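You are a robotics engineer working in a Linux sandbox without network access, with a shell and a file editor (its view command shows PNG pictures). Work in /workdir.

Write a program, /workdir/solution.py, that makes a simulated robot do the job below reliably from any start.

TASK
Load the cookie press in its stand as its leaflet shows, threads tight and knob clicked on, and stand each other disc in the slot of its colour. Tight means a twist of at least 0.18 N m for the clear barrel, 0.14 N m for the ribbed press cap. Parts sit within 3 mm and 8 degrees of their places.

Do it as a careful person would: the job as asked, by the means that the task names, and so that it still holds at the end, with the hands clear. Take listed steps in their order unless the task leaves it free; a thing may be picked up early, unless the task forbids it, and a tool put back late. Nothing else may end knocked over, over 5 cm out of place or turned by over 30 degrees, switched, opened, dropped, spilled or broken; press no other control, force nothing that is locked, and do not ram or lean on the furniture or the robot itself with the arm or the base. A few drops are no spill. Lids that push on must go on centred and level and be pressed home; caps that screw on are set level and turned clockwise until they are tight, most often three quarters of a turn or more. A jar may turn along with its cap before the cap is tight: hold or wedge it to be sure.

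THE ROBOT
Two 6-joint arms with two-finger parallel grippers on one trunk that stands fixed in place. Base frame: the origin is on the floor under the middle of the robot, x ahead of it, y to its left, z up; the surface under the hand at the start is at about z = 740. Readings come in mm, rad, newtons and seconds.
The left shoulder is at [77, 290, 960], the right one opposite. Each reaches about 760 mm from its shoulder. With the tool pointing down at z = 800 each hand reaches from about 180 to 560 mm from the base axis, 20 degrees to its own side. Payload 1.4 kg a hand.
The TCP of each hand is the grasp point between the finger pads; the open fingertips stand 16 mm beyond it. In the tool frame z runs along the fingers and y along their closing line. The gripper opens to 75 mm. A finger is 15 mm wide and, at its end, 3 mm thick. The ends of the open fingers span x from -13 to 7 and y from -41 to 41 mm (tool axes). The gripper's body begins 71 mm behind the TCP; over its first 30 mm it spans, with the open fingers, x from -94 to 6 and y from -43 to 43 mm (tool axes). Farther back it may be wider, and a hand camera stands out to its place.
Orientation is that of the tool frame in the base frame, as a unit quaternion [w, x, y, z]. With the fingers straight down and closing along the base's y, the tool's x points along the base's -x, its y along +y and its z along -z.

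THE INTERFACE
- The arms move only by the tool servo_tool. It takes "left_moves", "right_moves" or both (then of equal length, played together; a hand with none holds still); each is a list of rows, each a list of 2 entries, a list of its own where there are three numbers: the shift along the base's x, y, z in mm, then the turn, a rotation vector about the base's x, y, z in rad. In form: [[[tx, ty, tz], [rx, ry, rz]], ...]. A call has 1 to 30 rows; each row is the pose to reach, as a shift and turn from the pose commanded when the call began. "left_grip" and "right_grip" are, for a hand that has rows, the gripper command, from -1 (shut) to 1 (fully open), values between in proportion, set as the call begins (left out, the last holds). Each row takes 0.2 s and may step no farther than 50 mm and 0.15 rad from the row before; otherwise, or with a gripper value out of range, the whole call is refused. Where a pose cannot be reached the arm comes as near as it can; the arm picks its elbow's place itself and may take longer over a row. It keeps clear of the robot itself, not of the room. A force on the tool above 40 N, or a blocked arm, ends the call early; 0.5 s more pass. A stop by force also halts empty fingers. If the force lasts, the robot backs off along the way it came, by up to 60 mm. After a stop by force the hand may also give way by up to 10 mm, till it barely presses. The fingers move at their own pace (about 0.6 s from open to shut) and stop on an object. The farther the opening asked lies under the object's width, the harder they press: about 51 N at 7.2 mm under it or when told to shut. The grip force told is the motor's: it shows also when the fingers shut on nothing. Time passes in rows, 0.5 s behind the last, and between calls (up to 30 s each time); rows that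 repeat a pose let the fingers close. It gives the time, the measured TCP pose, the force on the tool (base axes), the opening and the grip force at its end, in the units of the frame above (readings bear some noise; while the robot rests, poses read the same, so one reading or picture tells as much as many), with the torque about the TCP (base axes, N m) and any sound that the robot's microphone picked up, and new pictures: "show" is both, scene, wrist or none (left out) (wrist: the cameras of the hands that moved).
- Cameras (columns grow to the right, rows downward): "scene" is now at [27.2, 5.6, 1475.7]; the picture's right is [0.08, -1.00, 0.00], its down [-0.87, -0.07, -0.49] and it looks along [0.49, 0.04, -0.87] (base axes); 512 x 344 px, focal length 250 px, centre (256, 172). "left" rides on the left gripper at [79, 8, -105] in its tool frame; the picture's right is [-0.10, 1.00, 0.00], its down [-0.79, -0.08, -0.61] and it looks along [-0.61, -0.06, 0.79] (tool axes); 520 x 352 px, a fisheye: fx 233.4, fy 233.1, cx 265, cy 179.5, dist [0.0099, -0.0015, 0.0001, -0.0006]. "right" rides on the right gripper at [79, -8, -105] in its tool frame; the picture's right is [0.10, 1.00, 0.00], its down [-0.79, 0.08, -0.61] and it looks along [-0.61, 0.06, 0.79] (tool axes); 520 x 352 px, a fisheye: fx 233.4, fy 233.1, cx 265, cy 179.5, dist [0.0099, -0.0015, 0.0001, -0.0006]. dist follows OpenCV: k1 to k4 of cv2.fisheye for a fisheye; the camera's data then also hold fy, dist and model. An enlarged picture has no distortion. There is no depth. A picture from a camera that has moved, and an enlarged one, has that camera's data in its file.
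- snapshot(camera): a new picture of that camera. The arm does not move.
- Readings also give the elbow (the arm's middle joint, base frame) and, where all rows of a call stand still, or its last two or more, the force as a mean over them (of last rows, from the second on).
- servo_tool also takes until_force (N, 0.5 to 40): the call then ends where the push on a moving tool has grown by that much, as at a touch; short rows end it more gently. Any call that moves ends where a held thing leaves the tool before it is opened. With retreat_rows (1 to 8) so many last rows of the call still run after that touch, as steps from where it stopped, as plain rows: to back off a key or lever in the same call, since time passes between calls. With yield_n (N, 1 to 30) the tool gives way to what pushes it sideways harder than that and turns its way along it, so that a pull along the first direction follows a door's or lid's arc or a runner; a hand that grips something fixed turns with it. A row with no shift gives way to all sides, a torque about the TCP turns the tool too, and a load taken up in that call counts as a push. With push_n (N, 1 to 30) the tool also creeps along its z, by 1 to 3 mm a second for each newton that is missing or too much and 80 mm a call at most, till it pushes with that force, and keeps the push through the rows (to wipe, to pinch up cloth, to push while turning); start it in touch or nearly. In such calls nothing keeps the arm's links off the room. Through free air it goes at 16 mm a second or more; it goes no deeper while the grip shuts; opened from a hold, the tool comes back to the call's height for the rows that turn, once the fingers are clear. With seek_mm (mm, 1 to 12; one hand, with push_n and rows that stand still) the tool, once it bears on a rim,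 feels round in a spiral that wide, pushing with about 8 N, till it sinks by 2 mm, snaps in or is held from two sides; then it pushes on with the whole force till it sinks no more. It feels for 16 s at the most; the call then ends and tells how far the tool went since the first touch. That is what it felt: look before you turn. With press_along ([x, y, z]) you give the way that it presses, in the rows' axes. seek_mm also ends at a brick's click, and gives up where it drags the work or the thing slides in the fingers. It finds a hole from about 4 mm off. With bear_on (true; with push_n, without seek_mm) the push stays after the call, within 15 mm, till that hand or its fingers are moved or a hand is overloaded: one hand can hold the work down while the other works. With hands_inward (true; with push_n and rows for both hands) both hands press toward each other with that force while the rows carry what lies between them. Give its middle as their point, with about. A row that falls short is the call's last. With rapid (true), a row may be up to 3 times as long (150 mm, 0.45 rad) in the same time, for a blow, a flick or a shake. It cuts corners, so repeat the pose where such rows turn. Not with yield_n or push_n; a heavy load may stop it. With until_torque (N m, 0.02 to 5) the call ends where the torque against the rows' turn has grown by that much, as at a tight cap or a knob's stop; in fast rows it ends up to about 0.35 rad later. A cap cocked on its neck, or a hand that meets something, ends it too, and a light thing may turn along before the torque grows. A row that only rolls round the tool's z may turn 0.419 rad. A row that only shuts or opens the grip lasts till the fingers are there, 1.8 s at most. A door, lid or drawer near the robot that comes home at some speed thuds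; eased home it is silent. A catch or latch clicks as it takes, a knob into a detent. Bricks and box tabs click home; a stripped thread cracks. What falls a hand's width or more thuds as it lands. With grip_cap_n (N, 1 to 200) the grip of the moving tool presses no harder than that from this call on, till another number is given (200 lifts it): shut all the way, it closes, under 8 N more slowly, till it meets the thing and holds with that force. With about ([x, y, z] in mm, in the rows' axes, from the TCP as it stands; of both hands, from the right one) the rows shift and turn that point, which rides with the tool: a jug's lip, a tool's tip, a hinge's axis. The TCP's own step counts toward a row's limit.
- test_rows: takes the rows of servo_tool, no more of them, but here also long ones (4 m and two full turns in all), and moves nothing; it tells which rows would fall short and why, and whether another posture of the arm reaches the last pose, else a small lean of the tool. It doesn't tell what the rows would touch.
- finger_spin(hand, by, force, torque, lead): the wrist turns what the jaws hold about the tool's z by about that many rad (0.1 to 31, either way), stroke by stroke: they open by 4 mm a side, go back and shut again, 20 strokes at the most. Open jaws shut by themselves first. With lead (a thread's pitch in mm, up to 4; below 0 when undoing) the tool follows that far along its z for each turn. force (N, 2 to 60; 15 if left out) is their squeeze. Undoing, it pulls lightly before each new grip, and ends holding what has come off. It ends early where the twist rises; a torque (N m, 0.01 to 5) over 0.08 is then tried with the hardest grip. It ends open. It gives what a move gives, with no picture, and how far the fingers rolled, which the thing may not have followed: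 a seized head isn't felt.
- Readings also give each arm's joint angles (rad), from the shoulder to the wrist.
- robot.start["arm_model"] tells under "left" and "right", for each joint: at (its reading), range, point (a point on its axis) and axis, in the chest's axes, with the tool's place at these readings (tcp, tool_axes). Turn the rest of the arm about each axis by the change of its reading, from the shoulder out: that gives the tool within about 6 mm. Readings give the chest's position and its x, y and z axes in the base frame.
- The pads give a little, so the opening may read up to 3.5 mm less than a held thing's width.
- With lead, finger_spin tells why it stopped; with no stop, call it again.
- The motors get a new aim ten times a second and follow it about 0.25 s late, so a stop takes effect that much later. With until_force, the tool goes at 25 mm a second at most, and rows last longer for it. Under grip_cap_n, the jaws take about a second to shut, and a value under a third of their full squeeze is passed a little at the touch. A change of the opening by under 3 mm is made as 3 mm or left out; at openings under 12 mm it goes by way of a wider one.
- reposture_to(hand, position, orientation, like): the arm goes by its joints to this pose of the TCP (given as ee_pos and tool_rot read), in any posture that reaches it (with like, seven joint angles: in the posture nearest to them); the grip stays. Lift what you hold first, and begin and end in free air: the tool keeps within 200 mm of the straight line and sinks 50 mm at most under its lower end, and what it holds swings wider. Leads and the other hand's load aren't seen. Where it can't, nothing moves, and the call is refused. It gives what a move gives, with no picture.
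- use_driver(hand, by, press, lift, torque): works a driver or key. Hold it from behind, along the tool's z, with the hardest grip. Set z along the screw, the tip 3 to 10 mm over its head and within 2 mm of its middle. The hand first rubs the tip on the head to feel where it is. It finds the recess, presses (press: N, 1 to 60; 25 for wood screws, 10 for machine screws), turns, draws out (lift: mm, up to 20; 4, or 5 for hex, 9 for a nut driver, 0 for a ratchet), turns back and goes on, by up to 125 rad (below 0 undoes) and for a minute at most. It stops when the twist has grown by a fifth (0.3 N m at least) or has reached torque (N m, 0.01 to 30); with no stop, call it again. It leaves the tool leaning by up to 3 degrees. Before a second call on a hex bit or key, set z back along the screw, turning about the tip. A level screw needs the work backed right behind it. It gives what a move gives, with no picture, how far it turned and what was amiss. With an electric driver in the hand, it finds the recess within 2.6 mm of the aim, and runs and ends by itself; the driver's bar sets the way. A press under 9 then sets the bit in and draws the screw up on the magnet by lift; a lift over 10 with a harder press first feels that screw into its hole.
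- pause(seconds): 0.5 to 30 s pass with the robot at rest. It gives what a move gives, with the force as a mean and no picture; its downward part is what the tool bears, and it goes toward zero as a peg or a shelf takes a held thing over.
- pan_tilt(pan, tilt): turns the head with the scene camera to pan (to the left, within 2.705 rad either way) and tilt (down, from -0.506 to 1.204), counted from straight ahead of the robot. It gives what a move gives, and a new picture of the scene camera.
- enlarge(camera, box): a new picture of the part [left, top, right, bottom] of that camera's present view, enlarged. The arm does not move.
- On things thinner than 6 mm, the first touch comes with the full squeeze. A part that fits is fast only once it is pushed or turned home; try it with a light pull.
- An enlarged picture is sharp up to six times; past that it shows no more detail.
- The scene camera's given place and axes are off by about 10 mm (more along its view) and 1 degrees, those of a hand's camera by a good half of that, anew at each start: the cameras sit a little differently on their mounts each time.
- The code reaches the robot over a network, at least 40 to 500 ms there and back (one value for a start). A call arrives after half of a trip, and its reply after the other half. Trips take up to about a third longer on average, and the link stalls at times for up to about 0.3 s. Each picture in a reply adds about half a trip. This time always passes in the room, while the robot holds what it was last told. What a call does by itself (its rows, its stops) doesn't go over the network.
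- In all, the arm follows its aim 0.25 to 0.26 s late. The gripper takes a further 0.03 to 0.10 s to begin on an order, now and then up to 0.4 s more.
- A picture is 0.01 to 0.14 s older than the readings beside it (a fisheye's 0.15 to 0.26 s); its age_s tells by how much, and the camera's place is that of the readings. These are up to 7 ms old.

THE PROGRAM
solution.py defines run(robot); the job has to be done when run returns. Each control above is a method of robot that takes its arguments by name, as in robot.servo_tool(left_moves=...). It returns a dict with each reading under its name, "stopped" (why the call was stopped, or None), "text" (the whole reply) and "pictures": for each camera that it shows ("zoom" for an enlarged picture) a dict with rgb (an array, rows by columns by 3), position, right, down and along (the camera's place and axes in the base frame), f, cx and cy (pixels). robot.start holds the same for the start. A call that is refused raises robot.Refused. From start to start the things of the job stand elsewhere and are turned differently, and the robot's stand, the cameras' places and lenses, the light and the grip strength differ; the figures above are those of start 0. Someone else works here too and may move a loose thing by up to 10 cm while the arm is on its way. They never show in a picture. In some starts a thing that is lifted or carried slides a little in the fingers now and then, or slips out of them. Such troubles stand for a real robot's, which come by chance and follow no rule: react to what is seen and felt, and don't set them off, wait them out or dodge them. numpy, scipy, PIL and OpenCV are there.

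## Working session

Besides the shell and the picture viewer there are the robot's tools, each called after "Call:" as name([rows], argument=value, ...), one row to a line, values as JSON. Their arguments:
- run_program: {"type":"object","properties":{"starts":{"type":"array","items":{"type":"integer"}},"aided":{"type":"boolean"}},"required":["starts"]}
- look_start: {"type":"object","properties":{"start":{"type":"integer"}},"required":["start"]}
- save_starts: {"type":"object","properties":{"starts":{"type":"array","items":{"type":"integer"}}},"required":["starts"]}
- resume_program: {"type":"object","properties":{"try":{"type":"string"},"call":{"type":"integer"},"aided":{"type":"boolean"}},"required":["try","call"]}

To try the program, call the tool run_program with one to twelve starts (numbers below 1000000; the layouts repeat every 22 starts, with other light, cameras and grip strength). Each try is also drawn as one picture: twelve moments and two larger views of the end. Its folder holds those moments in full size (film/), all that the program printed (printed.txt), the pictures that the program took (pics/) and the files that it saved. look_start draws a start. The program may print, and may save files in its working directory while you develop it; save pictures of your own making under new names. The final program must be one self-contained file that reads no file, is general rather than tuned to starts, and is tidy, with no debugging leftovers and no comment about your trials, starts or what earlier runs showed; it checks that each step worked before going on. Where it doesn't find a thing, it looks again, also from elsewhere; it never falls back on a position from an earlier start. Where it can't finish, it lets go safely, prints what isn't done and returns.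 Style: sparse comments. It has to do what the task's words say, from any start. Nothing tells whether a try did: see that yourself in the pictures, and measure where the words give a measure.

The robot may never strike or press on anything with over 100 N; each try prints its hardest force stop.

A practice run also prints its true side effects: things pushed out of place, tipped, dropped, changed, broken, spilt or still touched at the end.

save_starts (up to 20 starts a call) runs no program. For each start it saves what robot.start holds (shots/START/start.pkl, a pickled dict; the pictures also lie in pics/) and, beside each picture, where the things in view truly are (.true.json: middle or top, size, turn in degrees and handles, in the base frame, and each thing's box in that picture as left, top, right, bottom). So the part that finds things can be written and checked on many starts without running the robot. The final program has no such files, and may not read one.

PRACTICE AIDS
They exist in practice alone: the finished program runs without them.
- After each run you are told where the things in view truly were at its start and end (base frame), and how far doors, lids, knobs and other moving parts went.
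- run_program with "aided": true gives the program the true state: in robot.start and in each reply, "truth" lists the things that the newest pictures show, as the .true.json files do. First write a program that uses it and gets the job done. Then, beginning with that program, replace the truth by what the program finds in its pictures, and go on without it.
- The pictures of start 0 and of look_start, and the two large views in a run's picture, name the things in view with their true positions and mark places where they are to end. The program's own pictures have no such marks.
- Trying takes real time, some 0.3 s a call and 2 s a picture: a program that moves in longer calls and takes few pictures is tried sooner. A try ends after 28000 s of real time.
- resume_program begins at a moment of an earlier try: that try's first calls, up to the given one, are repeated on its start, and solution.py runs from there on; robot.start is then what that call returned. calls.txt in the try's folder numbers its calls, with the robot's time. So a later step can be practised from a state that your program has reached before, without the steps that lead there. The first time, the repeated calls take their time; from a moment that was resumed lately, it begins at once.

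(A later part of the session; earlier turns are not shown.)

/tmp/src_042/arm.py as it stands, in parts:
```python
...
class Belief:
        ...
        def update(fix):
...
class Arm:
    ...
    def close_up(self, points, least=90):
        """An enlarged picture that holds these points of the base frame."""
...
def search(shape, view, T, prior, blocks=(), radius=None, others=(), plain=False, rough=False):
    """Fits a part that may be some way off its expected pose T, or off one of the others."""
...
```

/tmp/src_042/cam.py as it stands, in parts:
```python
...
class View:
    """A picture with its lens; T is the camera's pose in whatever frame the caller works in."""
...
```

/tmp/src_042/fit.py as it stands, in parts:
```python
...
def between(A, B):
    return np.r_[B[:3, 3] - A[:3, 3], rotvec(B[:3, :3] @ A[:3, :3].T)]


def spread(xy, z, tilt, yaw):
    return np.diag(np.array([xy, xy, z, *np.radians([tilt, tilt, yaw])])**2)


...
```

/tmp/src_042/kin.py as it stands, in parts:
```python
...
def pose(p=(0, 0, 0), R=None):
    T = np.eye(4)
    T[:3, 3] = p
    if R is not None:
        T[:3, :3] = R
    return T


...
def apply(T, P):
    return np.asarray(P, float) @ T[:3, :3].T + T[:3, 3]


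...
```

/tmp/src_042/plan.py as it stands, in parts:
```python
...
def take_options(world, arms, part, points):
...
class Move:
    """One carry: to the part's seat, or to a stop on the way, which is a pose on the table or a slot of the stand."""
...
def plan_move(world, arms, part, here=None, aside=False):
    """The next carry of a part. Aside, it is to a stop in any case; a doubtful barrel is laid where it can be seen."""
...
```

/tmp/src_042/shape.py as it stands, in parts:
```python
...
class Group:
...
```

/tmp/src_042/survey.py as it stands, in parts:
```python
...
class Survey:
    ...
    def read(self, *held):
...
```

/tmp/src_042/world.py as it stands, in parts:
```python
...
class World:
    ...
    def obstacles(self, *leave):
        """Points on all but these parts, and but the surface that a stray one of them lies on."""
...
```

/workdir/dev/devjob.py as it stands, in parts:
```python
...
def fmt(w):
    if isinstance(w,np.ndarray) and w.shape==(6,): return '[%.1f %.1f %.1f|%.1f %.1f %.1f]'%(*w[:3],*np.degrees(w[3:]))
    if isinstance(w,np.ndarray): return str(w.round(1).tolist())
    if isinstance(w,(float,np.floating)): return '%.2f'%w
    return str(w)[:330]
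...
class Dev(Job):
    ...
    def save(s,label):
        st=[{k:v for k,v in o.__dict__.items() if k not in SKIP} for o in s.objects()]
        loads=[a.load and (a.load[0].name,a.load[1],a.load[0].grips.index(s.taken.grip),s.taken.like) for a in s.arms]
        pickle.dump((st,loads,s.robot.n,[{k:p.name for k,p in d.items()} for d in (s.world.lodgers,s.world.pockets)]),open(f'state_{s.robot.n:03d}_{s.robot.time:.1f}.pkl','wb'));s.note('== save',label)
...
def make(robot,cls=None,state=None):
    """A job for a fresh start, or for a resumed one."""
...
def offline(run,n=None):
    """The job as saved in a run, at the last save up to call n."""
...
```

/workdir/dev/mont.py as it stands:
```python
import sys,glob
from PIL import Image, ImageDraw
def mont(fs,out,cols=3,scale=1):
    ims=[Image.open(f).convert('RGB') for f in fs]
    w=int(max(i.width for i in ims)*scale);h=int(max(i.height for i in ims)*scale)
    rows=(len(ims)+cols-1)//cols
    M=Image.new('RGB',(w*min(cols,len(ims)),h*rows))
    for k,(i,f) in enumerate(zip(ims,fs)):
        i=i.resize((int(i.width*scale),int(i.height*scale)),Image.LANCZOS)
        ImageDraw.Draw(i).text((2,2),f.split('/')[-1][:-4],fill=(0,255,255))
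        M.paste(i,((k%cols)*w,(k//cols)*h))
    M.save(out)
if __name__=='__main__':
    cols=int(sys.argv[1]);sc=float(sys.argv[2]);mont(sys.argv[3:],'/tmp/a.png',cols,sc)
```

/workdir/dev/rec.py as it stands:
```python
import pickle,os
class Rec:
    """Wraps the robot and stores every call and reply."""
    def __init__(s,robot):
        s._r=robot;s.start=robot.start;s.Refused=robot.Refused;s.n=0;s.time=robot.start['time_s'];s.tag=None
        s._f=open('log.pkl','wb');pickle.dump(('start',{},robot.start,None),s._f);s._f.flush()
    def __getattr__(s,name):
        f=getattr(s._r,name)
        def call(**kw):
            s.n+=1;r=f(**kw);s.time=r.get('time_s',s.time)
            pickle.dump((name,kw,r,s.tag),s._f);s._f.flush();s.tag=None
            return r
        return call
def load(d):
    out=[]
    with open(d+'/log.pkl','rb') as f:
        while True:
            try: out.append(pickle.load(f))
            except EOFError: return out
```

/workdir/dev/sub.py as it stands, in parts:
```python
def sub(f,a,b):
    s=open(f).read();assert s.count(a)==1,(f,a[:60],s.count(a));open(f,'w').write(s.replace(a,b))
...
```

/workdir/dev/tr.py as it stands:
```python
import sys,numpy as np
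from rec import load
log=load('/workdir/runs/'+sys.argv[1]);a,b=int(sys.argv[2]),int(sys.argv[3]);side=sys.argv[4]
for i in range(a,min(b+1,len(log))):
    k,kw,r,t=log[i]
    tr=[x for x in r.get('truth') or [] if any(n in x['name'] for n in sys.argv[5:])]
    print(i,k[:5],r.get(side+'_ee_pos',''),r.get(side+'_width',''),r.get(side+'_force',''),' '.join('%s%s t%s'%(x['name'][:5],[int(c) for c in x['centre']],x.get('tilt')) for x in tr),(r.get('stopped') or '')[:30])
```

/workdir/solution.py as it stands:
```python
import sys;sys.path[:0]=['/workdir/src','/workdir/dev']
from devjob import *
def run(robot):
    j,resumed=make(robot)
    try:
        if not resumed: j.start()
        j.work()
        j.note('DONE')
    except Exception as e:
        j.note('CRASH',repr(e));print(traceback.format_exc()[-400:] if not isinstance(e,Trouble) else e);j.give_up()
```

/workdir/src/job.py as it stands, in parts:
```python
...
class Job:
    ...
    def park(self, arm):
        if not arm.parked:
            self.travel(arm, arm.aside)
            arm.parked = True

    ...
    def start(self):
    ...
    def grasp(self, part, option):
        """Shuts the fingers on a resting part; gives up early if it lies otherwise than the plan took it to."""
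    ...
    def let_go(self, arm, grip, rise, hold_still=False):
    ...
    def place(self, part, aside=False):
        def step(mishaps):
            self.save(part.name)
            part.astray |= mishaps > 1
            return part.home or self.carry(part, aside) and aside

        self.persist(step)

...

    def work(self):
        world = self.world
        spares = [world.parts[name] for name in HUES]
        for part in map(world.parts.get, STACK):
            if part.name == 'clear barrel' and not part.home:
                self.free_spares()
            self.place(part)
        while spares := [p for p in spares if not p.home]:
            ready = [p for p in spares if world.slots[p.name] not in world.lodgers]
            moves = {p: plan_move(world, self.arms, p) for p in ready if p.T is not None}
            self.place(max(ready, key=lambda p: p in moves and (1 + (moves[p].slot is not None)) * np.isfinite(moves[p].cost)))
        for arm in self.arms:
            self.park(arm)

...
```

```bash
cd /workdir && . dev/env; grep " plan " runs/042_start132/notes.txt | cut -c1-120; python3 dev/mont.py 2 0.6 runs/042_start132/fits/419_*stand*.jpg runs/042_start132/fits/419_*held*.jpg runs/042_start132/film/10_*.png; ls runs/042_start132/film; python3 dev/tr.py 042_start132 416 434 left shell | cut -c1-150
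```

```text
 18    33 plan nozzle ring right above 8 0.04 0.10 None None
 42    66 plan tree disc left above 24 0.42 0.99 None None
 76   110 plan fish disc right faces 0 0.02 0.01 3 None
 79   124 plan fish disc right faces 0 0.02 0.01 3 None
101   154 plan star disc right faces 0 0.03 0.02 1 None
132   198 plan clear barrel left side -62 0.81 0.71 None [[0.5, 296.2], [-0.9, 221.1], [0.0, 764.0]]
146   233 plan clear barrel left side 62 0.55 0.53 None [[0.0, 320.0], [0.0, -20.0], [1.0, 740.0]]
160   257 plan clear barrel right above 8 0.04 0.27 None None
215   375 plan dough log right above 24 0.36 0.80 None None
235   405 plan piston right above 16 0.16 0.21 None None
257   437 plan press cap right above 16 0.17 0.31 None None
298   532 plan palm knob right above 16 0.16 0.19 None None
330   576 plan star disc right faces 0 0.02 0.13 None None
353   614 plan heart disc left faces 0 0.27 0.69 None None
381   658 plan fish disc right faces 0 0.01 0.01 None None
405   696 plan shell disc left side -52 4.37 10.25 None None
425   740 plan shell disc left side -52 4.37 10.20 None None
436   765 plan shell disc right above 44 10.49 3.59 None None
00_0s.png
01_39s.png
02_62s.png
03_101s.png
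04_152s.png
05_189s.png
06_285s.png
07_355s.png
08_498s.png
09_690s.png
10_740s.png
11_828s.png
416 servo [555.0, 12.5, 786.9] 46.4 [-2.7, 0.7, 0.4] shell[557, 13, 769] t90 
417 servo [555.5, 14.1, 840.2] 46.4 [5.5, -2.3, -2.6] shell[556, 14, 820] t90 
418 servo [426.3, -256.7, 856.6] 46.4 [-5.8, 5.7, -0.5] shell[421, -238, 805] t91 
419 enlar    shell[421, -238, 808] t91 
420 servo [424.0, -247.4, 879.3] 46.4 [1.5, -4.7, -0.9] shell[427, -240, 853] t89 
421 servo [188.9, 484.9, 1026.6] 46.4 [3.6, 3.3, 2.3] shell[194, 473, 1005] t121 
422 servo [123.0, 467.9, 1022.3] 46.4 [2.7, 2.5, 1.2] shell[131, 454, 1002] t125 
423 pan_t [122.8, 467.8, 1022.3] 46.4 [1.9, 0.7, 1.1] shell[130, 454, 1002] t125 
424 enlar    shell[130, 454, 1002] t125 
425 enlar    shell[130, 454, 1002] t125 
426 servo [477.0, 142.0, 1006.2] 29.2 [5.0, -1.9, 2.4] shell[614, 64, 741] t180 stopped in row 17 (left hand):
427 repos [477.0, 141.8, 1005.9] 14.4 [-3.8, 1.4, -2.0] shell[614, 64, 741] t180 
428 servo [476.2, 142.5, 1029.9] 0.0 [-4.5, 2.3, -3.9] shell[614, 64, 741] t180 
429 servo [476.3, 142.4, 1030.1] 74.8 [1.9, -0.9, 1.7] shell[614, 64, 741] t180 
430 servo [123.4, 464.3, 1022.1] 74.8 [2.8, 3.4, 3.6] shell[614, 64, 741] t180 
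431 pan_t [122.5, 463.5, 1022.1] 74.8 [1.8, 2.7, 2.5] shell[614, 64, 741] t180 
432 enlar    shell[614, 64, 741] t180 
433 enlar    shell[614, 64, 741] t180 
434 enlar    shell[614, 64, 741] t180 
```

View /tmp/a.png

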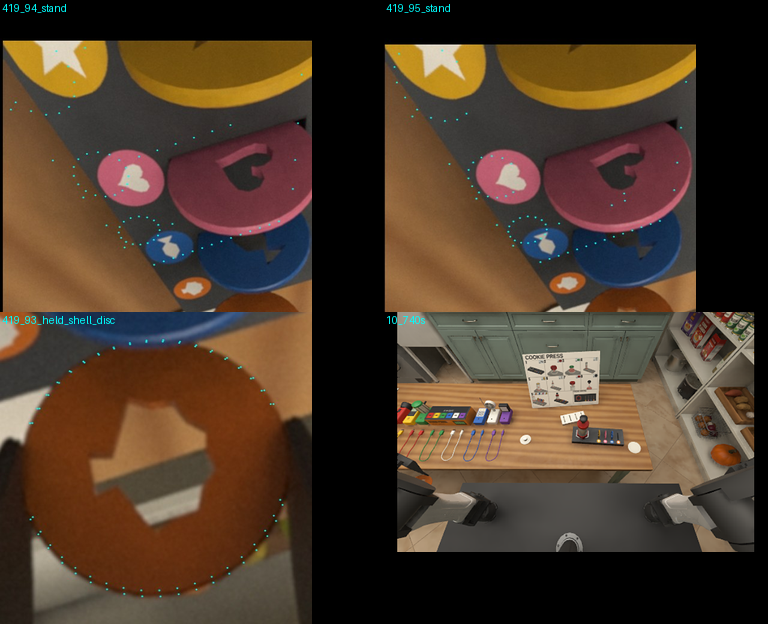

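```bash
cd /workdir && . dev/env; cat > /tmp/q6.py <<'E'
from devjob import *
import sys
def fits(run):
    f=open(f'/workdir/runs/{run}/fits.pkl','rb');out=[]
    while True:
        try: out.append(pickle.load(f))
        except EOFError: return out
for run,n in (('042_start132',419),('036_start88',31),('037_start70',235),('041_start113',276),('041_start113',217)):
    j,log=offline(run,n)
    F=[x for x in fits(run) if x[0]==n and x[1]=='stand'][-1]
    v=View.__new__(View);v.__dict__.update(F[2]);v.blurred={}
    fast=[p for p in j.world.parts.values() if p.home and p.name in ('nozzle ring','clear barrel','press cap')]
    shape=Group([(j.survey.stand_shape,pose())]+[(p.shape,p.seat) for p in fast])
    prior=F[6]['prior']
    for r,extra in ((None,0),(20,0),(20,1)):
        P=prior+extra*spread(5,5,1,1)
        fix=search(shape,v,F[4],P,F[5],r);print(run,n,r,extra,round(fix.support,2),fix.count,fmt(between(F[4],fix.T)))
E
python3 /tmp/q6.py
```

```text
042_start132 419 None 0 0.16 11 [4.0 -1.8 1.0|-0.2 -0.3 0.3]
042_start132 419 20 0 0.07 5 [0.8 -0.6 0.6|-0.1 -0.1 -0.0]
042_start132 419 20 1 0.21 16 [4.4 -10.0 8.7|-0.4 0.1 0.3]
036_start88 31 None 0 0.07 5 [1.7 0.3 0.2|0.1 -0.1 -0.2]
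036_start88 31 20 0 0.09 6 [1.3 -0.4 0.1|0.0 -0.1 -0.2]
036_start88 31 20 1 0.15 9 [5.0 1.8 1.2|0.1 0.1 -0.5]
037_start70 235 None 0 0.16 6 [1.1 -1.5 1.1|-0.1 -0.2 -0.1]
037_start70 235 20 0 0.16 6 [1.0 -1.5 1.2|-0.1 -0.2 -0.0]
037_start70 235 20 1 0.18 7 [0.9 -0.4 1.2|0.4 -0.1 -0.1]
041_start113 276 None 0 0.31 42 [1.6 3.1 -0.1|0.1 -0.1 0.4]
041_start113 276 20 0 0.67 89 [2.0 0.1 -1.1|-0.0 -0.1 0.3]
041_start113 276 20 1 0.4 52 [1.5 2.7 0.3|-0.1 0.8 -0.1]
041_start113 217 None 0 0.39 55 [0.2 0.4 1.2|0.2 -0.1 -0.0]
041_start113 217 20 0 0.39 55 [0.2 0.4 1.2|0.2 -0.1 -0.0]
041_start113 217 20 1 0.53 73 [-0.6 0.2 1.2|0.3 -0.6 -0.3]
```

```bash
cd /workdir && . dev/env; python3 - <<'E'
from sub import sub
sub('src/job.py','''            ready = [p for p in spares if world.slots[p.name] not in world.lodgers]
            moves = {p: plan_move(world, self.arms, p) for p in ready if p.T is not None}
            self.place(max(ready, key=lambda p: p in moves and (1 + (moves[p].slot is not None)) * np.isfinite(moves[p].cost)))
''','''            self.place(max((p for p in spares if world.slots[p.name] not in world.lodgers), key=self.urgency))
''')
sub('src/job.py','''    def work(self):
''','''    def urgency(self, spare):
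        """First go the discs that need a free slot on their way, then those that wait in the slot of another."""
        move = Move({}, {}) if spare.T is None else plan_move(self.world, self.arms, spare)
        return np.isfinite(move.cost) * (1 + 2 * (move.slot is not None) + (spare.seat is not None))

    def work(self):
''')
E
cat > /tmp/q7.py <<'E'
import glob,collections,re,sys
from rec import load
for d in sorted(glob.glob('/workdir/runs/'+sys.argv[1])):
    l=load(d);c=collections.Counter()
    for i,(k,kw,r,t) in enumerate(l):
        for x in r.get('text','').split('\n'):
            if 'sound' in x or 'heard' in x or 'microphone' in x: c[re.sub(r'[\d.]+','',x)[:70]]+=1
    N=open(d+'/notes.txt').read().split('\n')
    tw=[(a.split()[3],a.split()[4]) for a,b in zip(N,N[1:]) if ' twist ' in a and ' twist ' not in b]
    print(d[-3:],dict(c),tw)
E
python3 /tmp/q7.py '042_*' | cut -c1-330
```

```text
122 {'heard: snap': 1} [('0.11', '0.47'), ('0.11', '0.37')]
123 {'heard: snap': 1} [('0.11', '0.42'), ('0.11', '0.46')]
124 {'heard: snap': 1} [('0.13', '0.44'), ('0.07', '0.45')]
125 {'heard: snap': 1} [('0.13', '0.44'), ('0.23', '0.28'), ('0.11', '0.39')]
126 {'heard: snap': 1} [('0.13', '0.41'), ('0.17', '0.38')]
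127 {'heard: snap': 1} [('0.15', '0.36'), ('0.21', '0.33')]
128 {'heard: snap': 1} [('0.13', '0.47'), ('0.21', '0.47')]
129 {'heard: snap': 1} [('0.11', '0.38'), ('0.09', '0.42')]
130 {'heard: snap': 1} [('0.13', '0.38'), ('0.09', '0.46')]
131 {'heard: snap': 1} [('0.15', '0.67'), ('0.07', '0.38')]
132 {'heard: snap': 1, 'heard: thud': 1} [('0.13', '0.43'), ('0.07', '0.33')]
133 {'heard: snap': 1} [('0.11', '0.42'), ('0.07', '0.36')]
```

```bash
cd /workdir && . dev/env; for d in runs/042_*; do grep -A8 "plan dough" $d/notes.txt | grep gripped | awk '{printf "%s/%s ", $4,$5}'; done; echo; python3 dev/build.py; wc solution.py; grep -n "#" solution.py; cat dev/build.py
```

```text
37.70/6.70 37.40/8.30 37.60/3.90 37.70/4.60 37.40/7.80 37.70/5.80 37.40/8.30 37.40/8.60 37.80/8.00 37.70/7.40 37.60/5.70 37.80/6.20 37.80/5.10 
twice: set()
unused: []
long lines: 9 lines: 2569
  2569  15551 119311 solution.py
18:# ---- Poses and kinematics
109:# ---- Cameras
159:# ---- Fitting edges to pictures
161:# colour directions in which the inner side of an edge stands out
390:# ---- Shapes of the things
578:# ---- The arms
934:# ---- Parts, grips and free space
1173:# the robot keeps the gripper's housing in front of or above this edge of its trunk
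1284:# ---- Finding things with the head camera
1286:# ranges of: warmth (0 grey, 1 as the table), pinkness, and brightness against the table
1425:# for each part: its tone, the pieces that show it, and the ways it can rest on the table
1762:# ---- Planning a carry
1764:# for each part of the press: the height of its seat above the deck, and how far above that it first meets a rim
1767:# parts that are let go above their seat, as the fingers can't follow them in
1952:# ---- The job
1965:    # moving about
2032:    # looking with the hand
2197:    # taking and leaving
2427:    # the job
"""Joins src/*.py into one file, without the development hooks."""
import ast,sys,re
MODS='kin cam fit shape arm world survey plan job'.split()
TITLES=dict(kin='Poses and kinematics',cam='Cameras',fit='Fitting edges to pictures',shape='Shapes of the things',arm='The arms',world='Parts, grips and free space',survey='Finding things with the head camera',plan='Planning a carry',job='The job')
HEAD='''"""Loads the cookie press in its stand and stands the spare discs in the slots of their colours.

Everything is found by fitting known shapes to the pictures. The same sightings tell the errors of the soft
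arms, so that parts are steered into their seats by sight. Lengths are in mm, poses are 4 x 4 matrices.
"""
'''
def hook(n):
    if isinstance(n,ast.Expr) and isinstance(n.value,ast.Call) and ast.unparse(n.value.func) in('self.note','self.save'): return True
    if isinstance(n,ast.FunctionDef) and n.name in('note','sounds'): return True
    return isinstance(n,ast.Assign) and ast.unparse(n.targets[0])=='part.results'
imports,body=set(),[]
for m in MODS:
    text=open(f'/workdir/src/{m}.py').read();lines=text.split('\n');drop=set()
    for n in ast.walk(ast.parse(text)):
        if isinstance(n,(ast.Import,ast.ImportFrom)):
            if not(isinstance(n,ast.ImportFrom) and n.module in MODS): imports.add(ast.unparse(n))
        elif not hook(n): continue
        drop|=set(range(n.lineno-1,n.end_lineno))
    t='\n'.join(l for i,l in enumerate(lines) if i not in drop).strip('\n')
    t=re.sub(r'\n\n\n+(?=    )','\n\n',t);t=re.sub(r'\n{4,}','\n\n\n',t)
    body.append(f'# ---- {TITLES[m]}\n\n'+t)
froms={}
for i in imports:
    if i.startswith('from'): froms.setdefault(i.split()[1],set()).update(x.strip() for x in i.split('import')[1].split(','))
lines=[i for i in imports if i.startswith('import')]+[f'from {k} import '+', '.join(sorted(v)) for k,v in froms.items()]
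third=lambda l:l.split()[1].split('.')[0] in('numpy','scipy','cv2','PIL')
key=lambda l:(l.startswith('from'),l)
out=HEAD+'\n'.join(sorted((l for l in lines if not third(l)),key=key))+'\n\n'+'\n'.join(sorted(filter(third,lines),key=key))+'\n\n\n'+'\n\n\n'.join(body)+'\n'
tree=ast.parse(out)
names=[n.name for n in tree.body if isinstance(n,(ast.FunctionDef,ast.ClassDef))]+[t.id for n in tree.body if isinstance(n,ast.Assign) for x in n.targets for t in ast.walk(x) if isinstance(t,ast.Name)]
print('twice:',{n for n in names if names.count(n)>1})
meths=[f.name for n in tree.body if isinstance(n,ast.ClassDef) for f in n.body if isinstance(f,ast.FunctionDef) and not f.name.startswith('__')]
print('unused:',[n for n in names+meths if len(re.findall(r'\b'+n+r'\b',out))<2 and n!='run'])
print('long lines:',sum(len(l)>130 for l in out.split('\n')),'lines:',out.count('\n'))
open(sys.argv[1] if len(sys.argv)>1 else '/workdir/solution.py','w').write(out)
```

```bash
cd /workdir && . dev/env; cat > solution.py <<'E'
import sys;sys.path[:0]=['/workdir/src','/workdir/dev']
from devjob import *
def run(robot):
    j,resumed=make(robot)
    j.start();p=j.world.parts['dough log'];p.force=45
    o=min(take_options(j.world,j.arms,p,j.world.obstacles(p)).values(),key=lambda o:o.cost)
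    while not j.grasp(p,o): o=min(take_options(j.world,j.arms,p,j.world.obstacles(p)).values(),key=lambda o:o.cost)
    a=o.arm;print(a.width,a.reply[a.side+'_grasp_force']);r=robot.pause(seconds=3);print(r[a.side+'_width'],r[a.side+'_grasp_force'])
    j.let_go(a,o.grip,30);v=a.close_up(apply(p.T,p.body));Image.fromarray(v.rgb).save('dough.png');j.park(a)
E
```

```text
(no output)
```

Call:
run_program(starts=[126], aided=true)

```text
start 126: the program ran to its end; ended at 57 s after 32 calls; force stops 0; side effects: none; picture: runs/043_start126/film.png
truly, at the start (base frame, mm): slate press stand middle [418.0, -34.0, 755.0], turned -83.0 degrees; nozzle ring middle [572.0, 207.0, 750.0], turned 158.0 degrees; tree disc middle [325.0, 281.0, 759.0], turned -97.0 degrees; chilled dough log middle [300.0, -304.0, 765.0], turned -165.0 degrees; press piston middle [583.0, -154.0, 779.0], turned -134.0 degrees; star disc middle [581.0, -35.0, 769.0], turned 32.0 degrees; heart disc middle [543.0, 25.0, 769.0], turned 32.0 degrees; fish disc middle [601.0, -66.0, 769.0], turned 32.0 degrees; shell disc middle [562.0, -5.0, 769.0], turned 32.0 degrees; clear barrel middle [470.0, 287.0, 764.0], turned 121.0 degrees; ribbed press cap middle [572.0, -293.0, 748.0], turned 49.0 degrees; black palm knob middle [453.0, -354.0, 754.0], turned 3.0 degrees; disc rest middle [325.0, 281.0, 749.0], turned 83.0 degrees; dough coaster middle [375.0, -335.0, 742.0], turned 90.0 degrees; purple round plug middle [463.0, 394.0, 746.0], turned -90.0 degrees; purple lead middle [365.0, 420.0, 742.0]
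truly, at the end (base frame, mm): slate press stand middle [418.0, -34.0, 755.0], turned -83.0 degrees; nozzle ring middle [572.0, 207.0, 750.0], turned 158.0 degrees; tree disc middle [325.0, 281.0, 759.0], turned -97.0 degrees; chilled dough log middle [300.0, -304.0, 765.0], turned -166.0 degrees; press piston middle [583.0, -154.0, 779.0], turned -134.0 degrees; star disc middle [581.0, -35.0, 769.0], turned 32.0 degrees; heart disc middle [543.0, 25.0, 769.0], turned 32.0 degrees; fish disc middle [601.0, -66.0, 769.0], turned 32.0 degrees; shell disc middle [562.0, -5.0, 769.0], turned 32.0 degrees; clear barrel middle [470.0, 287.0, 764.0], turned 121.0 degrees; ribbed press cap middle [572.0, -293.0, 748.0], turned 49.0 degrees; black palm knob middle [453.0, -354.0, 754.0], turned 3.0 degrees; purple lead middle [365.0, 420.0, 742.0]; blue lead middle [365.0, 536.0, 742.0]; disc rest middle [325.0, 281.0, 749.0], turned 83.0 degrees; dough coaster middle [375.0, -335.0, 742.0], turned 90.0 degrees
35.6 44.3
35.6 44.0
```

View /workdir/runs/043_start126/dough.png

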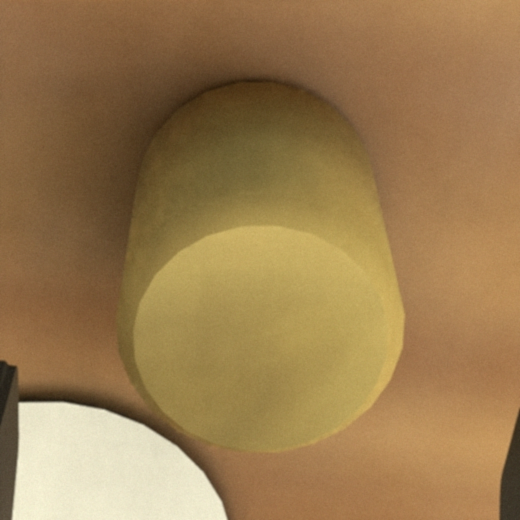

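```bash
cd /workdir && . dev/env; python3 dev/build.py; sed -n 1,577p solution.py
```

```text
twice: set()
unused: []
long lines: 9 lines: 2569
"""Loads the cookie press in its stand and stands the spare discs in the slots of their colours.

Everything is found by fitting known shapes to the pictures. The same sightings tell the errors of the soft
arms, so that parts are steered into their seats by sight. Lengths are in mm, poses are 4 x 4 matrices.
"""
from contextlib import suppress
from copy import copy
from functools import lru_cache
from itertools import product

import cv2
import numpy as np
from scipy.optimize import linear_sum_assignment
from scipy.spatial import ConvexHull, cKDTree
from scipy.spatial.transform import Rotation


# ---- Poses and kinematics

UP = np.array([0.0, 0.0, 1.0])
DOWN = np.diag([-1.0, 1.0, -1.0])


def rot(v):
    return Rotation.from_rotvec(v).as_matrix()


def rotvec(R):
    return Rotation.from_matrix(R).as_rotvec()


def pose(p=(0, 0, 0), R=None):
    T = np.eye(4)
    T[:3, 3] = p
    if R is not None:
        T[:3, :3] = R
    return T


def inv(T):
    return pose(-T[:3, :3].T @ T[:3, 3], T[:3, :3].T)


def apply(T, P):
    return np.asarray(P, float) @ T[:3, :3].T + T[:3, 3]


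def rx(a):
    c, s = np.cos(a), np.sin(a)
    return np.array([[1, 0, 0], [0, c, -s], [0, s, c]])


def ry(a):
    c, s = np.cos(a), np.sin(a)
    return np.array([[c, 0, s], [0, 1, 0], [-s, 0, c]])


def rz(a):
    c, s = np.cos(a), np.sin(a)
    return np.array([[c, -s, 0], [s, c, 0], [0, 0, 1]])


def hand(yaw, tilt):
    return rz(np.radians(yaw)) @ ry(-np.radians(tilt)) @ DOWN


UPPER, FORE, WRIST = 264.0, np.hypot(245, 60), 74.0
BEND = np.arctan2(60, 245)
TCP = np.array([44.0, 0.0, 166.3])
SH = {'left': np.array([60., 300, 960]), 'right': np.array([60., -300, 960])}


def fk(side, q):
    """q: swing, shoulder, elbow, pitch, yaw, roll; all zero with upper arm upright, forearm level, tool down."""
    R = rz(q[0])
    p = SH[side] + R @ [20, 0, 0]
    pts, axes = [SH[side], p], [UP, R[:, 1]]
    for a, link in zip(q[1:4], ([0, 0, UPPER], [245, 0, 60], [0, 0, -WRIST])):
        R = R @ ry(a)
        p = p + R @ link
        pts.append(p)
        axes.append(R[:, 1])
    axes[4] = R[:, 0]
    R = R @ rx(q[4])
    pts.append(p)
    axes.append(R[:, 2])
    R = R @ rz(q[5]) @ DOWN
    return pose(p + R @ TCP, R), np.array(pts), np.array(axes)


def ik(side, T, slack=0.0):
    """Joint angles for a pose, drawn in to keep some slack in the elbow, and the reach left over in mm."""
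    R = T[:3, :3]
    w = T[:3, 3] - R @ TCP - SH[side]
    q0 = np.arctan2(w[1], w[0])
    M = rz(-q0) @ R @ DOWN
    q4 = -np.arcsin(np.clip(M[1, 2], -1, 1))
    pitch = np.arctan2(M[0, 2], M[2, 2])
    q5 = np.arctan2(M[1, 0], M[1, 1])
    r = np.hypot(w[0], w[1]) - 20 + WRIST * np.sin(pitch)
    h = w[2] + WRIST * np.cos(pitch)
    d = min(np.hypot(r, h), UPPER + FORE - slack)
    inner = np.arccos(np.clip((UPPER**2 + FORE**2 - d * d) / (2 * UPPER * FORE), -1, 1))
    q1 = np.arctan2(r, h) - np.arccos(np.clip((UPPER**2 + d * d - FORE**2) / (2 * UPPER * d), -1, 1))
    q2 = np.pi / 2 + BEND - inner
    return np.array([q0, q1, q2, pitch - q1 - q2, q4, q5]), UPPER + FORE - np.hypot(r, h)


# ---- Cameras

class View:
    """A picture with its lens; T is the camera's pose in whatever frame the caller works in."""

    def __init__(self, pic, T=None):
        self.rgb = np.asarray(pic['rgb'])
        self.f, self.fy = pic['f'], pic.get('fy', pic['f'])
        self.c = np.array([pic['cx'], pic['cy']]) - 0.5
        self.k = pic['dist'] if pic.get('model') == 'fisheye' else None
        u, _, vt = np.linalg.svd(np.array([pic['right'], pic['down'], pic['along']]).T)
        self.T = pose(pic['position'], u @ vt) if T is None else T
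        self.h, self.w = self.rgb.shape[:2]

    def reduced(self, k):
        small = copy(self)
        small.rgb, small.blurred = cv2.resize(self.rgb, None, fx=k, fy=k, interpolation=cv2.INTER_AREA), {}
        small.f, small.fy, small.c, (small.h, small.w) = k * self.f, k * self.fy, k * (self.c + 0.5) - 0.5, small.rgb.shape[:2]
        return small

    def lens(self, P):
        x, y, z = P[..., 0], P[..., 1], P[..., 2]
        if self.k is None:
            s = 1 / np.maximum(z, 1.0)
        else:
            r = np.hypot(x, y) + 1e-9
            t = np.arctan2(r, z)
            s = t * (1 + np.polyval([*self.k[::-1], 0], t * t)) / r
        return np.stack([self.f * s * x, self.fy * s * y], -1) + self.c

    def px(self, P):
        return self.lens(apply(inv(self.T), P))

    def rays(self, uv):
        m = (np.asarray(uv, float) - self.c) / [self.f, self.fy]
        if self.k is None:
            d = np.concatenate([m, np.ones_like(m[..., :1])], -1)
        else:
            r = np.linalg.norm(m, axis=-1, keepdims=True) + 1e-9
            t = r
            for _ in range(4):
                t = r / (1 + np.polyval([*self.k[::-1], 0], t * t))
            d = np.concatenate([m / r * np.sin(t), np.cos(t)], -1)
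        return d / np.linalg.norm(d, axis=-1, keepdims=True) @ self.T[:3, :3].T

    def hit(self, uv, z):
        d = self.rays(uv)
        return self.T[:3, 3] + d * ((z - self.T[2, 3]) / d[..., 2:])


# ---- Fitting edges to pictures

# colour directions in which the inner side of an edge stands out
BRIGHT = np.array([1, 1, 1]) / 1.7
DARK = -BRIGHT
RED = np.array([1, -2, 1]) / 2.0
GREEN = -RED
WARM = np.array([1, 0, -1]) / 1.2
COOL = -WARM
ANY = np.zeros(3)


def edge(P, along, out, colour, weight=1.0):
    """Rows of: point, tangent, outward direction, colour direction, weight."""
    P = np.atleast_2d(P)
    return np.hstack([P] + [np.broadcast_to(np.asarray(a, float), (len(P), k))
                            for a, k in ((along, 3), (out, 3), (colour, 3), (weight, 1))])


def line(a, b, out, colour, n=8, weight=1.0):
    a, b = np.asarray(a, float), np.asarray(b, float)
    t = np.linspace(0.08, 0.92, n)[:, None]
    return edge(a + t * (b - a), (b - a) / np.linalg.norm(b - a), out, colour, weight)


def outline(corners, colour, n=8, weight=1.0):
    c = np.asarray(corners, float)
    return np.vstack([line(a, b, np.cross(b - a, UP) / np.linalg.norm(b - a), colour, n, weight)
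                      for a, b in zip(c, np.roll(c, -1, 0))])


def spokes(n, start=0.0):
    a = start + np.arange(n) * 2 * np.pi / n
    return np.stack([np.cos(a), np.sin(a), 0 * a], 1)


def circle(r, z, colour, n=48, at=(0, 0), weight=1.0):
    u = spokes(n)
    return edge(r * u + [*at, z], np.cross(UP, u), u, colour, weight)


def hexagon(flats, z, at=(0, 0)):
    return spokes(6, np.pi / 6) * flats / np.sqrt(3) + [*at, z]


def flanks(r, z0, z1, eye, colour, n=10, weight=1.0):
    """The two outlines of an upright cylinder as seen from eye."""
    d = max(np.hypot(*eye[:2]), r * 1.001)
    rows = []
    for s in (-1, 1):
        u = spokes(1, np.arctan2(eye[1], eye[0]) + s * np.arccos(r / d))[0]
        rows.append(line(r * u + z0 * UP, r * u + z1 * UP, u, colour, n, weight))
    return np.vstack(rows)


def moved(T, E):
    R = T[:3, :3]
    return np.hstack([apply(T, E[:, :3]), E[:, 3:6] @ R.T, E[:, 6:9] @ R.T, E[:, 9:]])


def solid(points):
    return np.unique(ConvexHull(points).equations.round(5), axis=0)


def prism(corners, z0, z1):
    return solid(np.array([[c[0], c[1], z] for c in corners for z in (z0, z1)]))


def drum(r, z0, z1):
    return prism(spokes(20) * r, z0, z1)


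def placed(T, solids):
    return [s @ inv(T) for s in solids]


def hidden(P, eye, solids):
    out = np.zeros(len(P), bool)
    for s in solids:
        a = s[:, :3] @ eye + s[:, 3]
        b = (P - eye) @ s[:, :3].T
        t = -a / np.where(np.abs(b) < 1e-9, 1e-9, b)
        enter = np.where(b < 0, t, 0).max(1)
        leave = np.where(b >= 0, t, 1).min(1)
        out |= np.maximum(enter, 0) < np.minimum(leave, 1)
    return out


def in_picture(view, T, E, blocks):
    """The edges of a part at T that the view can see, with their pixels and pixel normals."""
    eye = view.T[:3, 3]
    C = inv(view.T) @ T
    Pc = apply(C, E[:, :3])
    uv = view.lens(Pc)
    ok = (uv > 3).all(1) & (uv < [view.w - 4, view.h - 4]).all(1) & (Pc[:, 2] > 0.5 * np.linalg.norm(Pc, axis=1))
    ok[ok] = ~hidden(apply(T, E[ok, :3]), eye, blocks)
    E, Pc, uv = E[ok], Pc[ok], uv[ok]
    d = view.lens(Pc + 0.2 * E[:, 3:6] @ C[:3, :3].T) - uv
    n = np.stack([d[:, 1], -d[:, 0]], 1) / (np.linalg.norm(d, axis=1, keepdims=True) + 1e-9)
    n *= np.sign(((view.lens(Pc + 0.2 * E[:, 6:9] @ C[:3, :3].T) - uv) * n).sum(1, keepdims=True) + 1e-12)
    return E, uv, n


def smooth(view, sigma, evened=False):
    """The blurred picture; evened, an edge in the shade counts nearly as much as in the light."""
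    key = round(sigma, 1), evened
    store = view.__dict__.setdefault('blurred', {})
    if key not in store:
        image = cv2.GaussianBlur(view.rgb.astype(np.float32), (0, 0), key[0])
        store[key] = 22 * np.sqrt(image + 6) if evened else image
    return store[key]


def sample(image, uv):
    flat = uv.reshape(-1, 2).astype(np.float32)
    pad = -len(flat) % 256
    grid = np.vstack([flat, np.zeros((pad, 2), np.float32)]).reshape(-1, 256, 2)
    got = cv2.remap(image, grid, None, cv2.INTER_LINEAR, borderMode=cv2.BORDER_REPLICATE)
    return got.reshape(len(flat) + pad, -1)[:len(flat)].reshape(*uv.shape[:-1], -1)


def contrast(step, colour):
    """How well a colour step, inside less outside, suits each edge."""
    free = ~colour.any(-1)
    return np.where(free, np.linalg.norm(step, axis=-1) * 0.7, (step * colour).sum(-1))


def match(view, E, uv, n, reach):
    """Offset in pixels along each normal to the likeliest edge, and that edge's strength."""
    half = 3 if view.f > 600 else 2
    s = np.arange(-2 * np.ceil(reach) - half - 1, 2 * np.ceil(reach) + half + 2) / 2
    profile = sample(smooth(view, 0.3 * half if reach < 6 else 1.2, True), uv[:, None] + s[:, None] * n[:, None])
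    g = contrast(profile[:, :-2 * half] - profile[:, 2 * half:], E[:, None, 9:12])
    s = s[half:-half]
    peak = (g[:, 1:-1] >= g[:, :-2]) & (g[:, 1:-1] > g[:, 2:])
    merit = np.where(peak, np.sqrt(np.maximum(g[:, 1:-1], 0)) * np.exp(-(s[1:-1] / reach)**2), 0)
    k = merit.argmax(1) + 1
    a, b, c = (g[np.arange(len(g)), k + j] for j in (-1, 0, 1))
    shift = np.clip(0.5 * (a - c) / np.minimum(a - 2 * b + c, -1e-6), -1, 1)
    return s[k] + 0.5 * shift, np.where(merit.max(1) > 0, b, 0)


def nudge(T, x):
    """T shifted by x[:3] and turned by x[3:] about its own origin, both in the outer frame."""
    return pose(T[:3, 3] + x[:3], rot(x[3:]) @ T[:3, :3])


def between(A, B):
    return np.r_[B[:3, 3] - A[:3, 3], rotvec(B[:3, :3] @ A[:3, :3].T)]


def spread(xy, z, tilt, yaw):
    return np.diag(np.array([xy, xy, z, *np.radians([tilt, tilt, yaw])])**2)


class Fix:
    def __init__(self, T, cov, support, count, rms):
        self.T, self.cov, self.support, self.count, self.rms = T, cov, support, count, rms


def visible(shape, view, T, blocks):
    eye = apply(inv(T), view.T[:3, 3])
    E = shape.edges(eye)
    E = E[E[:, 12] > 0]
    return in_picture(view, T, E[~hidden(E[:, :3], eye, shape.solids)], blocks)


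def refine(shape, views, T, prior, blocks=(), reaches=(4, 2.5, 1.5, 1.0, 0.6, 0.6), guess=None, plain=False):
    """Fits a part's edges to pictures. reaches are search widths in mm; prior is the covariance about guess."""
    guess = T if guess is None else guess
    info0 = np.linalg.inv(prior)
    fix = Fix(T, prior, 0.0, 0, 9.0)
    for reach in reaches:
        J, r, w, scale = [], [], [], []
        for v in views:
            E, uv, n = visible(shape, v, T, blocks)
            if len(E) < 4:
                continue
            P = apply(T, E[:, :3])
            per_mm = v.f / np.median(np.linalg.norm(P - v.T[:3, 3], axis=1))
            width = max(reach * per_mm, 1.6)
            if reach < 0.7 or plain:
                E[:, 9:12] = ANY
            off, strength = match(v, E, uv, n, width)
            G = np.stack([((v.px(P + 0.1 * a) - uv) * n).sum(1) * 10 for a in np.eye(3)], 1)
            J.append(np.hstack([G, np.cross(P - T[:3, 3], G)]))
            r.append(off)
            w.append(E[:, 12] * np.clip((strength - 3) / 12, 0, 1))
            scale.append(np.full(len(E), width * 0.3))
        if not J:
            return fix
        J, r, w, scale = map(np.concatenate, (J, r, w, scale))
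        x = np.zeros(6)
        for _ in range(6):
            e = (r - J @ x) / scale
            k = w / (1 + e * e)**2 / scale**2 * 0.25
            info = J.T @ (J * k[:, None]) + info0
            x = np.linalg.solve(info, J.T @ (k * r) + info0 @ between(T, guess))
        T = nudge(T, x)
        good = (np.abs(e) < 1.5) & (w > 0.2)
        fix = Fix(T, np.linalg.inv(info), good.mean(), int(good.sum()),
                  float(np.sqrt(np.mean((e * scale)[good]**2))) if good.any() else 9.0)
    return fix


def slide(shape, view, T, radius, blocks=(), keep=3, plain=False):
    """Poses, shifted across the line of sight by up to radius mm, at which the part's edges suit the picture best."""
    E, uv, n = visible(shape, view, T, blocks)
    if len(E) < 8:
        return []
    pick = np.linspace(0, len(E) - 1, min(len(E), 160)).astype(int)
    E, n = E[pick], n[pick]
    P = apply(T, E[:, :3])
    sight = P.mean(0) - view.T[:3, 3]
    depth = np.linalg.norm(sight)
    a = np.cross(sight, view.T[:3, 1])
    a /= np.linalg.norm(a)
    b = np.cross(sight / depth, a)
    step = max(radius / 14, 1.2 * depth / view.f)
    grid = np.arange(-np.ceil(radius / step), np.ceil(radius / step) + 1) * step
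    shifts = grid[:, None, None] * a + grid[None, :, None] * b
    uv = view.px(P + shifts[:, :, None])
    width = step * view.f / depth
    image = smooth(view, 0.6 * width, True)
    g = contrast(sample(image, uv - width * n) - sample(image, uv + width * n), E[:, 9:12] * (not plain))
    score = (np.tanh(g / 30) @ E[:, 12] / E[:, 12].sum()).astype(np.float32)
    tops = np.argwhere(score >= cv2.dilate(score, np.ones((5, 5))))
    tops = sorted(tops, key=lambda i: -score[tuple(i)])[:keep]
    return [(float(score[tuple(i)]), pose(shifts[tuple(i)]) @ T) for i in tops]


# ---- Shapes of the things

BLUE = np.array([-0.3, 0, 1.2])
OLIVE = np.array([-1.4, 2.2, -0.8])


class Shape:
    """Edges and hiding solids of a part, about its upright z axis with the origin in its foot."""

    def __init__(self):
        self.fixed, self.creases, self.walls, self.solids = [], [], [], []

    def crease(self, E, n1, n2, inner=BRIGHT, weight=0.6):
        """An edge between two faces: an outline where only one is seen, a fold where both are."""
        faces = [np.broadcast_to(np.asarray(n, float), (len(E), 3)) for n in (n1, n2)]
        self.creases.append((E, *faces, inner, weight))

    def rim(self, r, z, colour, side=(1, 0), top=(0, 1), inner=BRIGHT, weight=0.6, n=48):
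        u = spokes(n)
        self.crease(circle(r, z, colour, n), u * side[0] + UP * side[1], u * top[0] + UP * top[1], inner, weight)

    def edges(self, eye):
        rows = list(self.fixed) + [flanks(r, z0, z1, eye, c, n) for r, z0, z1, c, n in self.walls]
        for E, n1, n2, inner, weight in self.creases:
            E = E.copy()
            a, b = (((eye - E[:, :3]) * n).sum(1) > 0 for n in (n1, n2))
            E[a != b, 6:9] = (n1 + n2)[a != b]
            E[a & b, 6:9] = (n1 - n2)[a & b]
            E[a & b, 9:12] = inner
            E[:, 12] *= np.where(a & b, weight, a | b)
            rows.append(E)
        return np.vstack(rows)


class Group:
    def __init__(self, members):
        self.members = members
        self.solids = [s for shape, T in members for s in placed(T, shape.solids)]

    def edges(self, eye):
        return np.vstack([moved(T, shape.edges(apply(inv(T), eye))) for shape, T in self.members])


def box_sides(shape, corners, z0, z1, colour, n, inner=BRIGHT, weight=0.6, foot=0.5):
    c = np.asarray(corners, float)[:, :2]
    c = np.c_[c, np.zeros(len(c))]
    normals = np.cross(np.roll(c, -1, 0) - c, UP)
    normals /= np.linalg.norm(normals, axis=1, keepdims=True)
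    for i, (a, b) in enumerate(zip(c, np.roll(c, -1, 0))):
        shape.crease(line(a + z1 * UP, b + z1 * UP, normals[i], colour, n), normals[i], UP, inner, weight)
        if foot:
            shape.crease(line(a + z0 * UP, b + z0 * UP, normals[i], colour, n, foot), normals[i], -UP, inner, weight)
            shape.crease(line(a + z0 * UP, a + z1 * UP, normals[i], colour, 4), normals[i], normals[i - 1], ANY, 0.3)


def ring_shape(flats=56.5, h=21., bore=24.6, ledge=6.5, hole=19.4):
    s = Shape()
    box_sides(s, hexagon(flats, 0), 0, h, RED, 8, weight=1.0)
    u = spokes(48)
    s.crease(circle(bore, h, ANY), -u, UP, BRIGHT, 1.0)
    s.crease(circle(hole, 0, ANY), -u, -UP, BRIGHT, 1.0)
    s.fixed.append(circle(hole, ledge, ANY, 24, weight=0.3))
    a = spokes(12, np.pi / 6)
    outer = np.where(np.arange(12) % 2, flats / 2, flats / np.sqrt(3))[:, None] * a * 0.985
    inner = a * (bore + 1.2)
    s.solids = [prism([outer[i - 1], outer[i], inner[i], inner[i - 1]], 0.3, h - 0.3) for i in range(12)]
    return s


def disc_shape(colour, r=24., h=3., c=0.6):
    s = Shape()
    s.rim(r - c, h, colour, (1, 1), weight=0.4)
    s.rim(r, h - c, colour, (1, 0), (1, 1), weight=0)
    s.rim(r, c, colour, (1, 0), (1, -1), weight=0)
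    s.rim(r - c, 0, colour, (1, -1), (0, -1), weight=0)
    s.solids = [drum(r - 1.2, 0.4, h - 0.4)]
    return s


def cap_shape(r=29.05, h=17., c=2., hole=6.45, bore=24.8):
    s = Shape()
    s.rim(r - c, h, RED, (1, 1), inner=ANY, weight=0.4)
    s.rim(r, h - c, RED, (1, 0), (1, 1))
    s.rim(r, 0, RED, (1, 0), (0, -1), ANY)
    s.crease(circle(bore, 0, ANY), -spokes(48), -UP, ANY, 1.0)
    s.walls.append((r, 0, h - c, RED, 4))
    s.fixed.append(circle(hole, h, -RED, 16))
    s.solids = [drum(r - 2.5, 0.3, h - 0.5)]
    return s


def knob_shape(r=18.7, z0=14.1, z1=23.0, stem=11.4, hole=4.2):
    s = Shape()
    s.rim(r, z1, DARK, (1, 0), (0.45, 1), weight=0.7)
    s.rim(r, z0, DARK, (1, 0), (0, -1), ANY)
    s.rim(stem, 0, DARK, (1, 0), (0, -1), ANY, n=32)
    s.crease(circle(hole, 0, ANY, 16), -spokes(16), -UP, ANY, 1.0)
    s.walls += [(r, z0, z1, DARK, 4), (stem, 0, z0, DARK, 5)]
    s.solids = [drum(r - 0.4, z0 + 0.3, z1 - 0.3), drum(stem - 0.5, 0.3, z0)]
    return s


def dough_shape(r=19.5, h=50., c=2.5):
    s = Shape()
    s.rim(r - c, h, OLIVE, (1, 1), weight=0.7)
    s.rim(r, h - c, OLIVE, (1, 0), (1, 1), weight=0.2)
    s.rim(r, c, OLIVE, (1, 0), (1, -1), weight=0)
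    s.rim(r - c, 0, OLIVE, (1, -1), (0, -1), ANY)
    s.walls.append((r, c, h - c, OLIVE, 14))
    return s


def piston_shape(r=20., foot=6.6, rod=6., neck=67., tip=4., h=78.):
    s = Shape()
    s.rim(r, foot, BLUE, weight=0.5)
    s.rim(r, 0, BLUE, (1, 0), (0, -1), ANY)
    s.walls += [(r, 0, foot, BLUE, 3), (rod, foot, neck, ANY, 16), (tip, neck + 1, h - 1, ANY, 5)]
    s.rim(rod, neck, ANY, (1, 0), (1, 1), ANY, n=16)
    s.rim(tip, h - 1, ANY, (1, 0), (1, 1), ANY, n=16)
    s.solids = [drum(rod - 0.2, foot, neck - 0.3), drum(tip - 0.2, neck, h - 1.3)]
    return s


def barrel_shape(r=24., bore=21., h=95.):
    s = Shape()
    s.rim(r, h, BLUE, inner=ANY, weight=0.4)
    s.rim(r, 0, BLUE, (1, 0), (0, -1), ANY, 0.4)
    s.fixed += [circle(bore, z, ANY, 32, weight=0.4) for z in (0, h)]
    s.walls += [(r, 10, h - 10, BLUE, 18), (bore, 10, h - 10, BLUE, 10)]
    return s


def barrel_outline(r=24., h=95.):
    """What shows of the clear barrel where it lies on the table."""
    s = Shape()
    s.rim(r, h, BLUE, weight=0)
    s.rim(r, 0, BLUE, (1, 0), (0, -1), weight=0)
    s.walls.append((r - 1.7, 8, h - 8, BLUE, 18))
    return s


def finger_shape(width, xf=5., xb=-6., zt=15.6, x1=-21.3, z1=1., x2=-49., z2=-34., toe=2.34, t0=2.82, x3=5.1, z3=-11.1, t3=6.54,
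                 x4=5.3, t4=15.06, gap=-0.12):
    s = Shape()
    for k in (-1, 1):
        def at(x, t, z):
            return [x, k * (width / 2 + gap + t + toe * (zt - z) / 60), z]
        s.fixed += [line(at(xb, 0, zt), at(x1, 0, z1), [-1, 0, 1], DARK, 10),
                    line(at(x1, 0, z1), at(x2, 0, z2), [-1, 0, 1], DARK, 10),
                    line(at(xf, 0, zt), at(xb, 0, zt), [0, 0, 1], DARK, 6),
                    line(at(xf, 0, zt), at(xf, t0, zt), [0, 0, 1], DARK, 3),
                    line(at(xf, t0, zt), at(x3, t3, z3), [0, k, 0], DARK, 10),
                    line(at(x3, t3, z3), at(x4, t4, -34), [0, k, 0], DARK, 10)]
    return s


def rectangle(a, b, at=(0, 0)):
    return np.array([[-a, -b, 0], [a, -b, 0], [a, b, 0], [-a, b, 0]], float) + [*at, 0]


DECK, SOCKET = 22.0, np.array([-85.05, 0.0, 22.0])
SLOTS = 5.05 + 35.04 * np.arange(4)


def stand_shape():
    s = Shape()
    s.fixed = [outline(hexagon(68.3, 30, SOCKET[:2]), BRIGHT, 10), outline(hexagon(56.85, 30, SOCKET[:2]), DARK, 10)]
    for x, colour in zip(SLOTS, (WARM, RED, COOL, WARM)):
        s.fixed.append(circle(10.1, DECK, colour, 16, (x, -36)))
        s.fixed += [line([x + 2.6 * k, -22.7, DECK], [x + 2.6 * k, 22.7, DECK], [k, 0, 0], DARK, 6, 0.4)
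                    for k in (-1, 1)]
    box_sides(s, rectangle(140, 48), 0, DECK, COOL, 14, weight=0.4, foot=0)
    inner, outer = (hexagon(flats, 0, SOCKET[:2]) for flats in (57.8, 67.4))
    s.solids = [prism([outer[i - 1], outer[i], inner[i], inner[i - 1]], DECK - 1, 29.7) for i in range(6)]
    s.solids.append(prism(rectangle(139, 47), 0, DECK - 0.4))
    return s


def finger_blocks(width):
    """What the hand hides, a little enlarged, in the tool frame."""
    tip = [(7, -1, 17.5), (-8, -1, 17.5), (7, 4.5, 17.5), (-8, 4.5, 17.5)]
    knee = [(7, -0.5, -11), (-33, -0.5, -11), (7, 9, -11), (-33, 9, -11)]
    root = [(8, 0, -72), (-84, 0, -72), (8, 36, -72), (-84, 36, -72)]
    blocks = [solid([(x, k * (width / 2 + t), z) for x, t, z in part])
              for k in (-1, 1) for part in (tip + knee, knee + root)]
    return blocks + [prism(rectangle(55, 85, (-45, 0)), -150, -61)]
```

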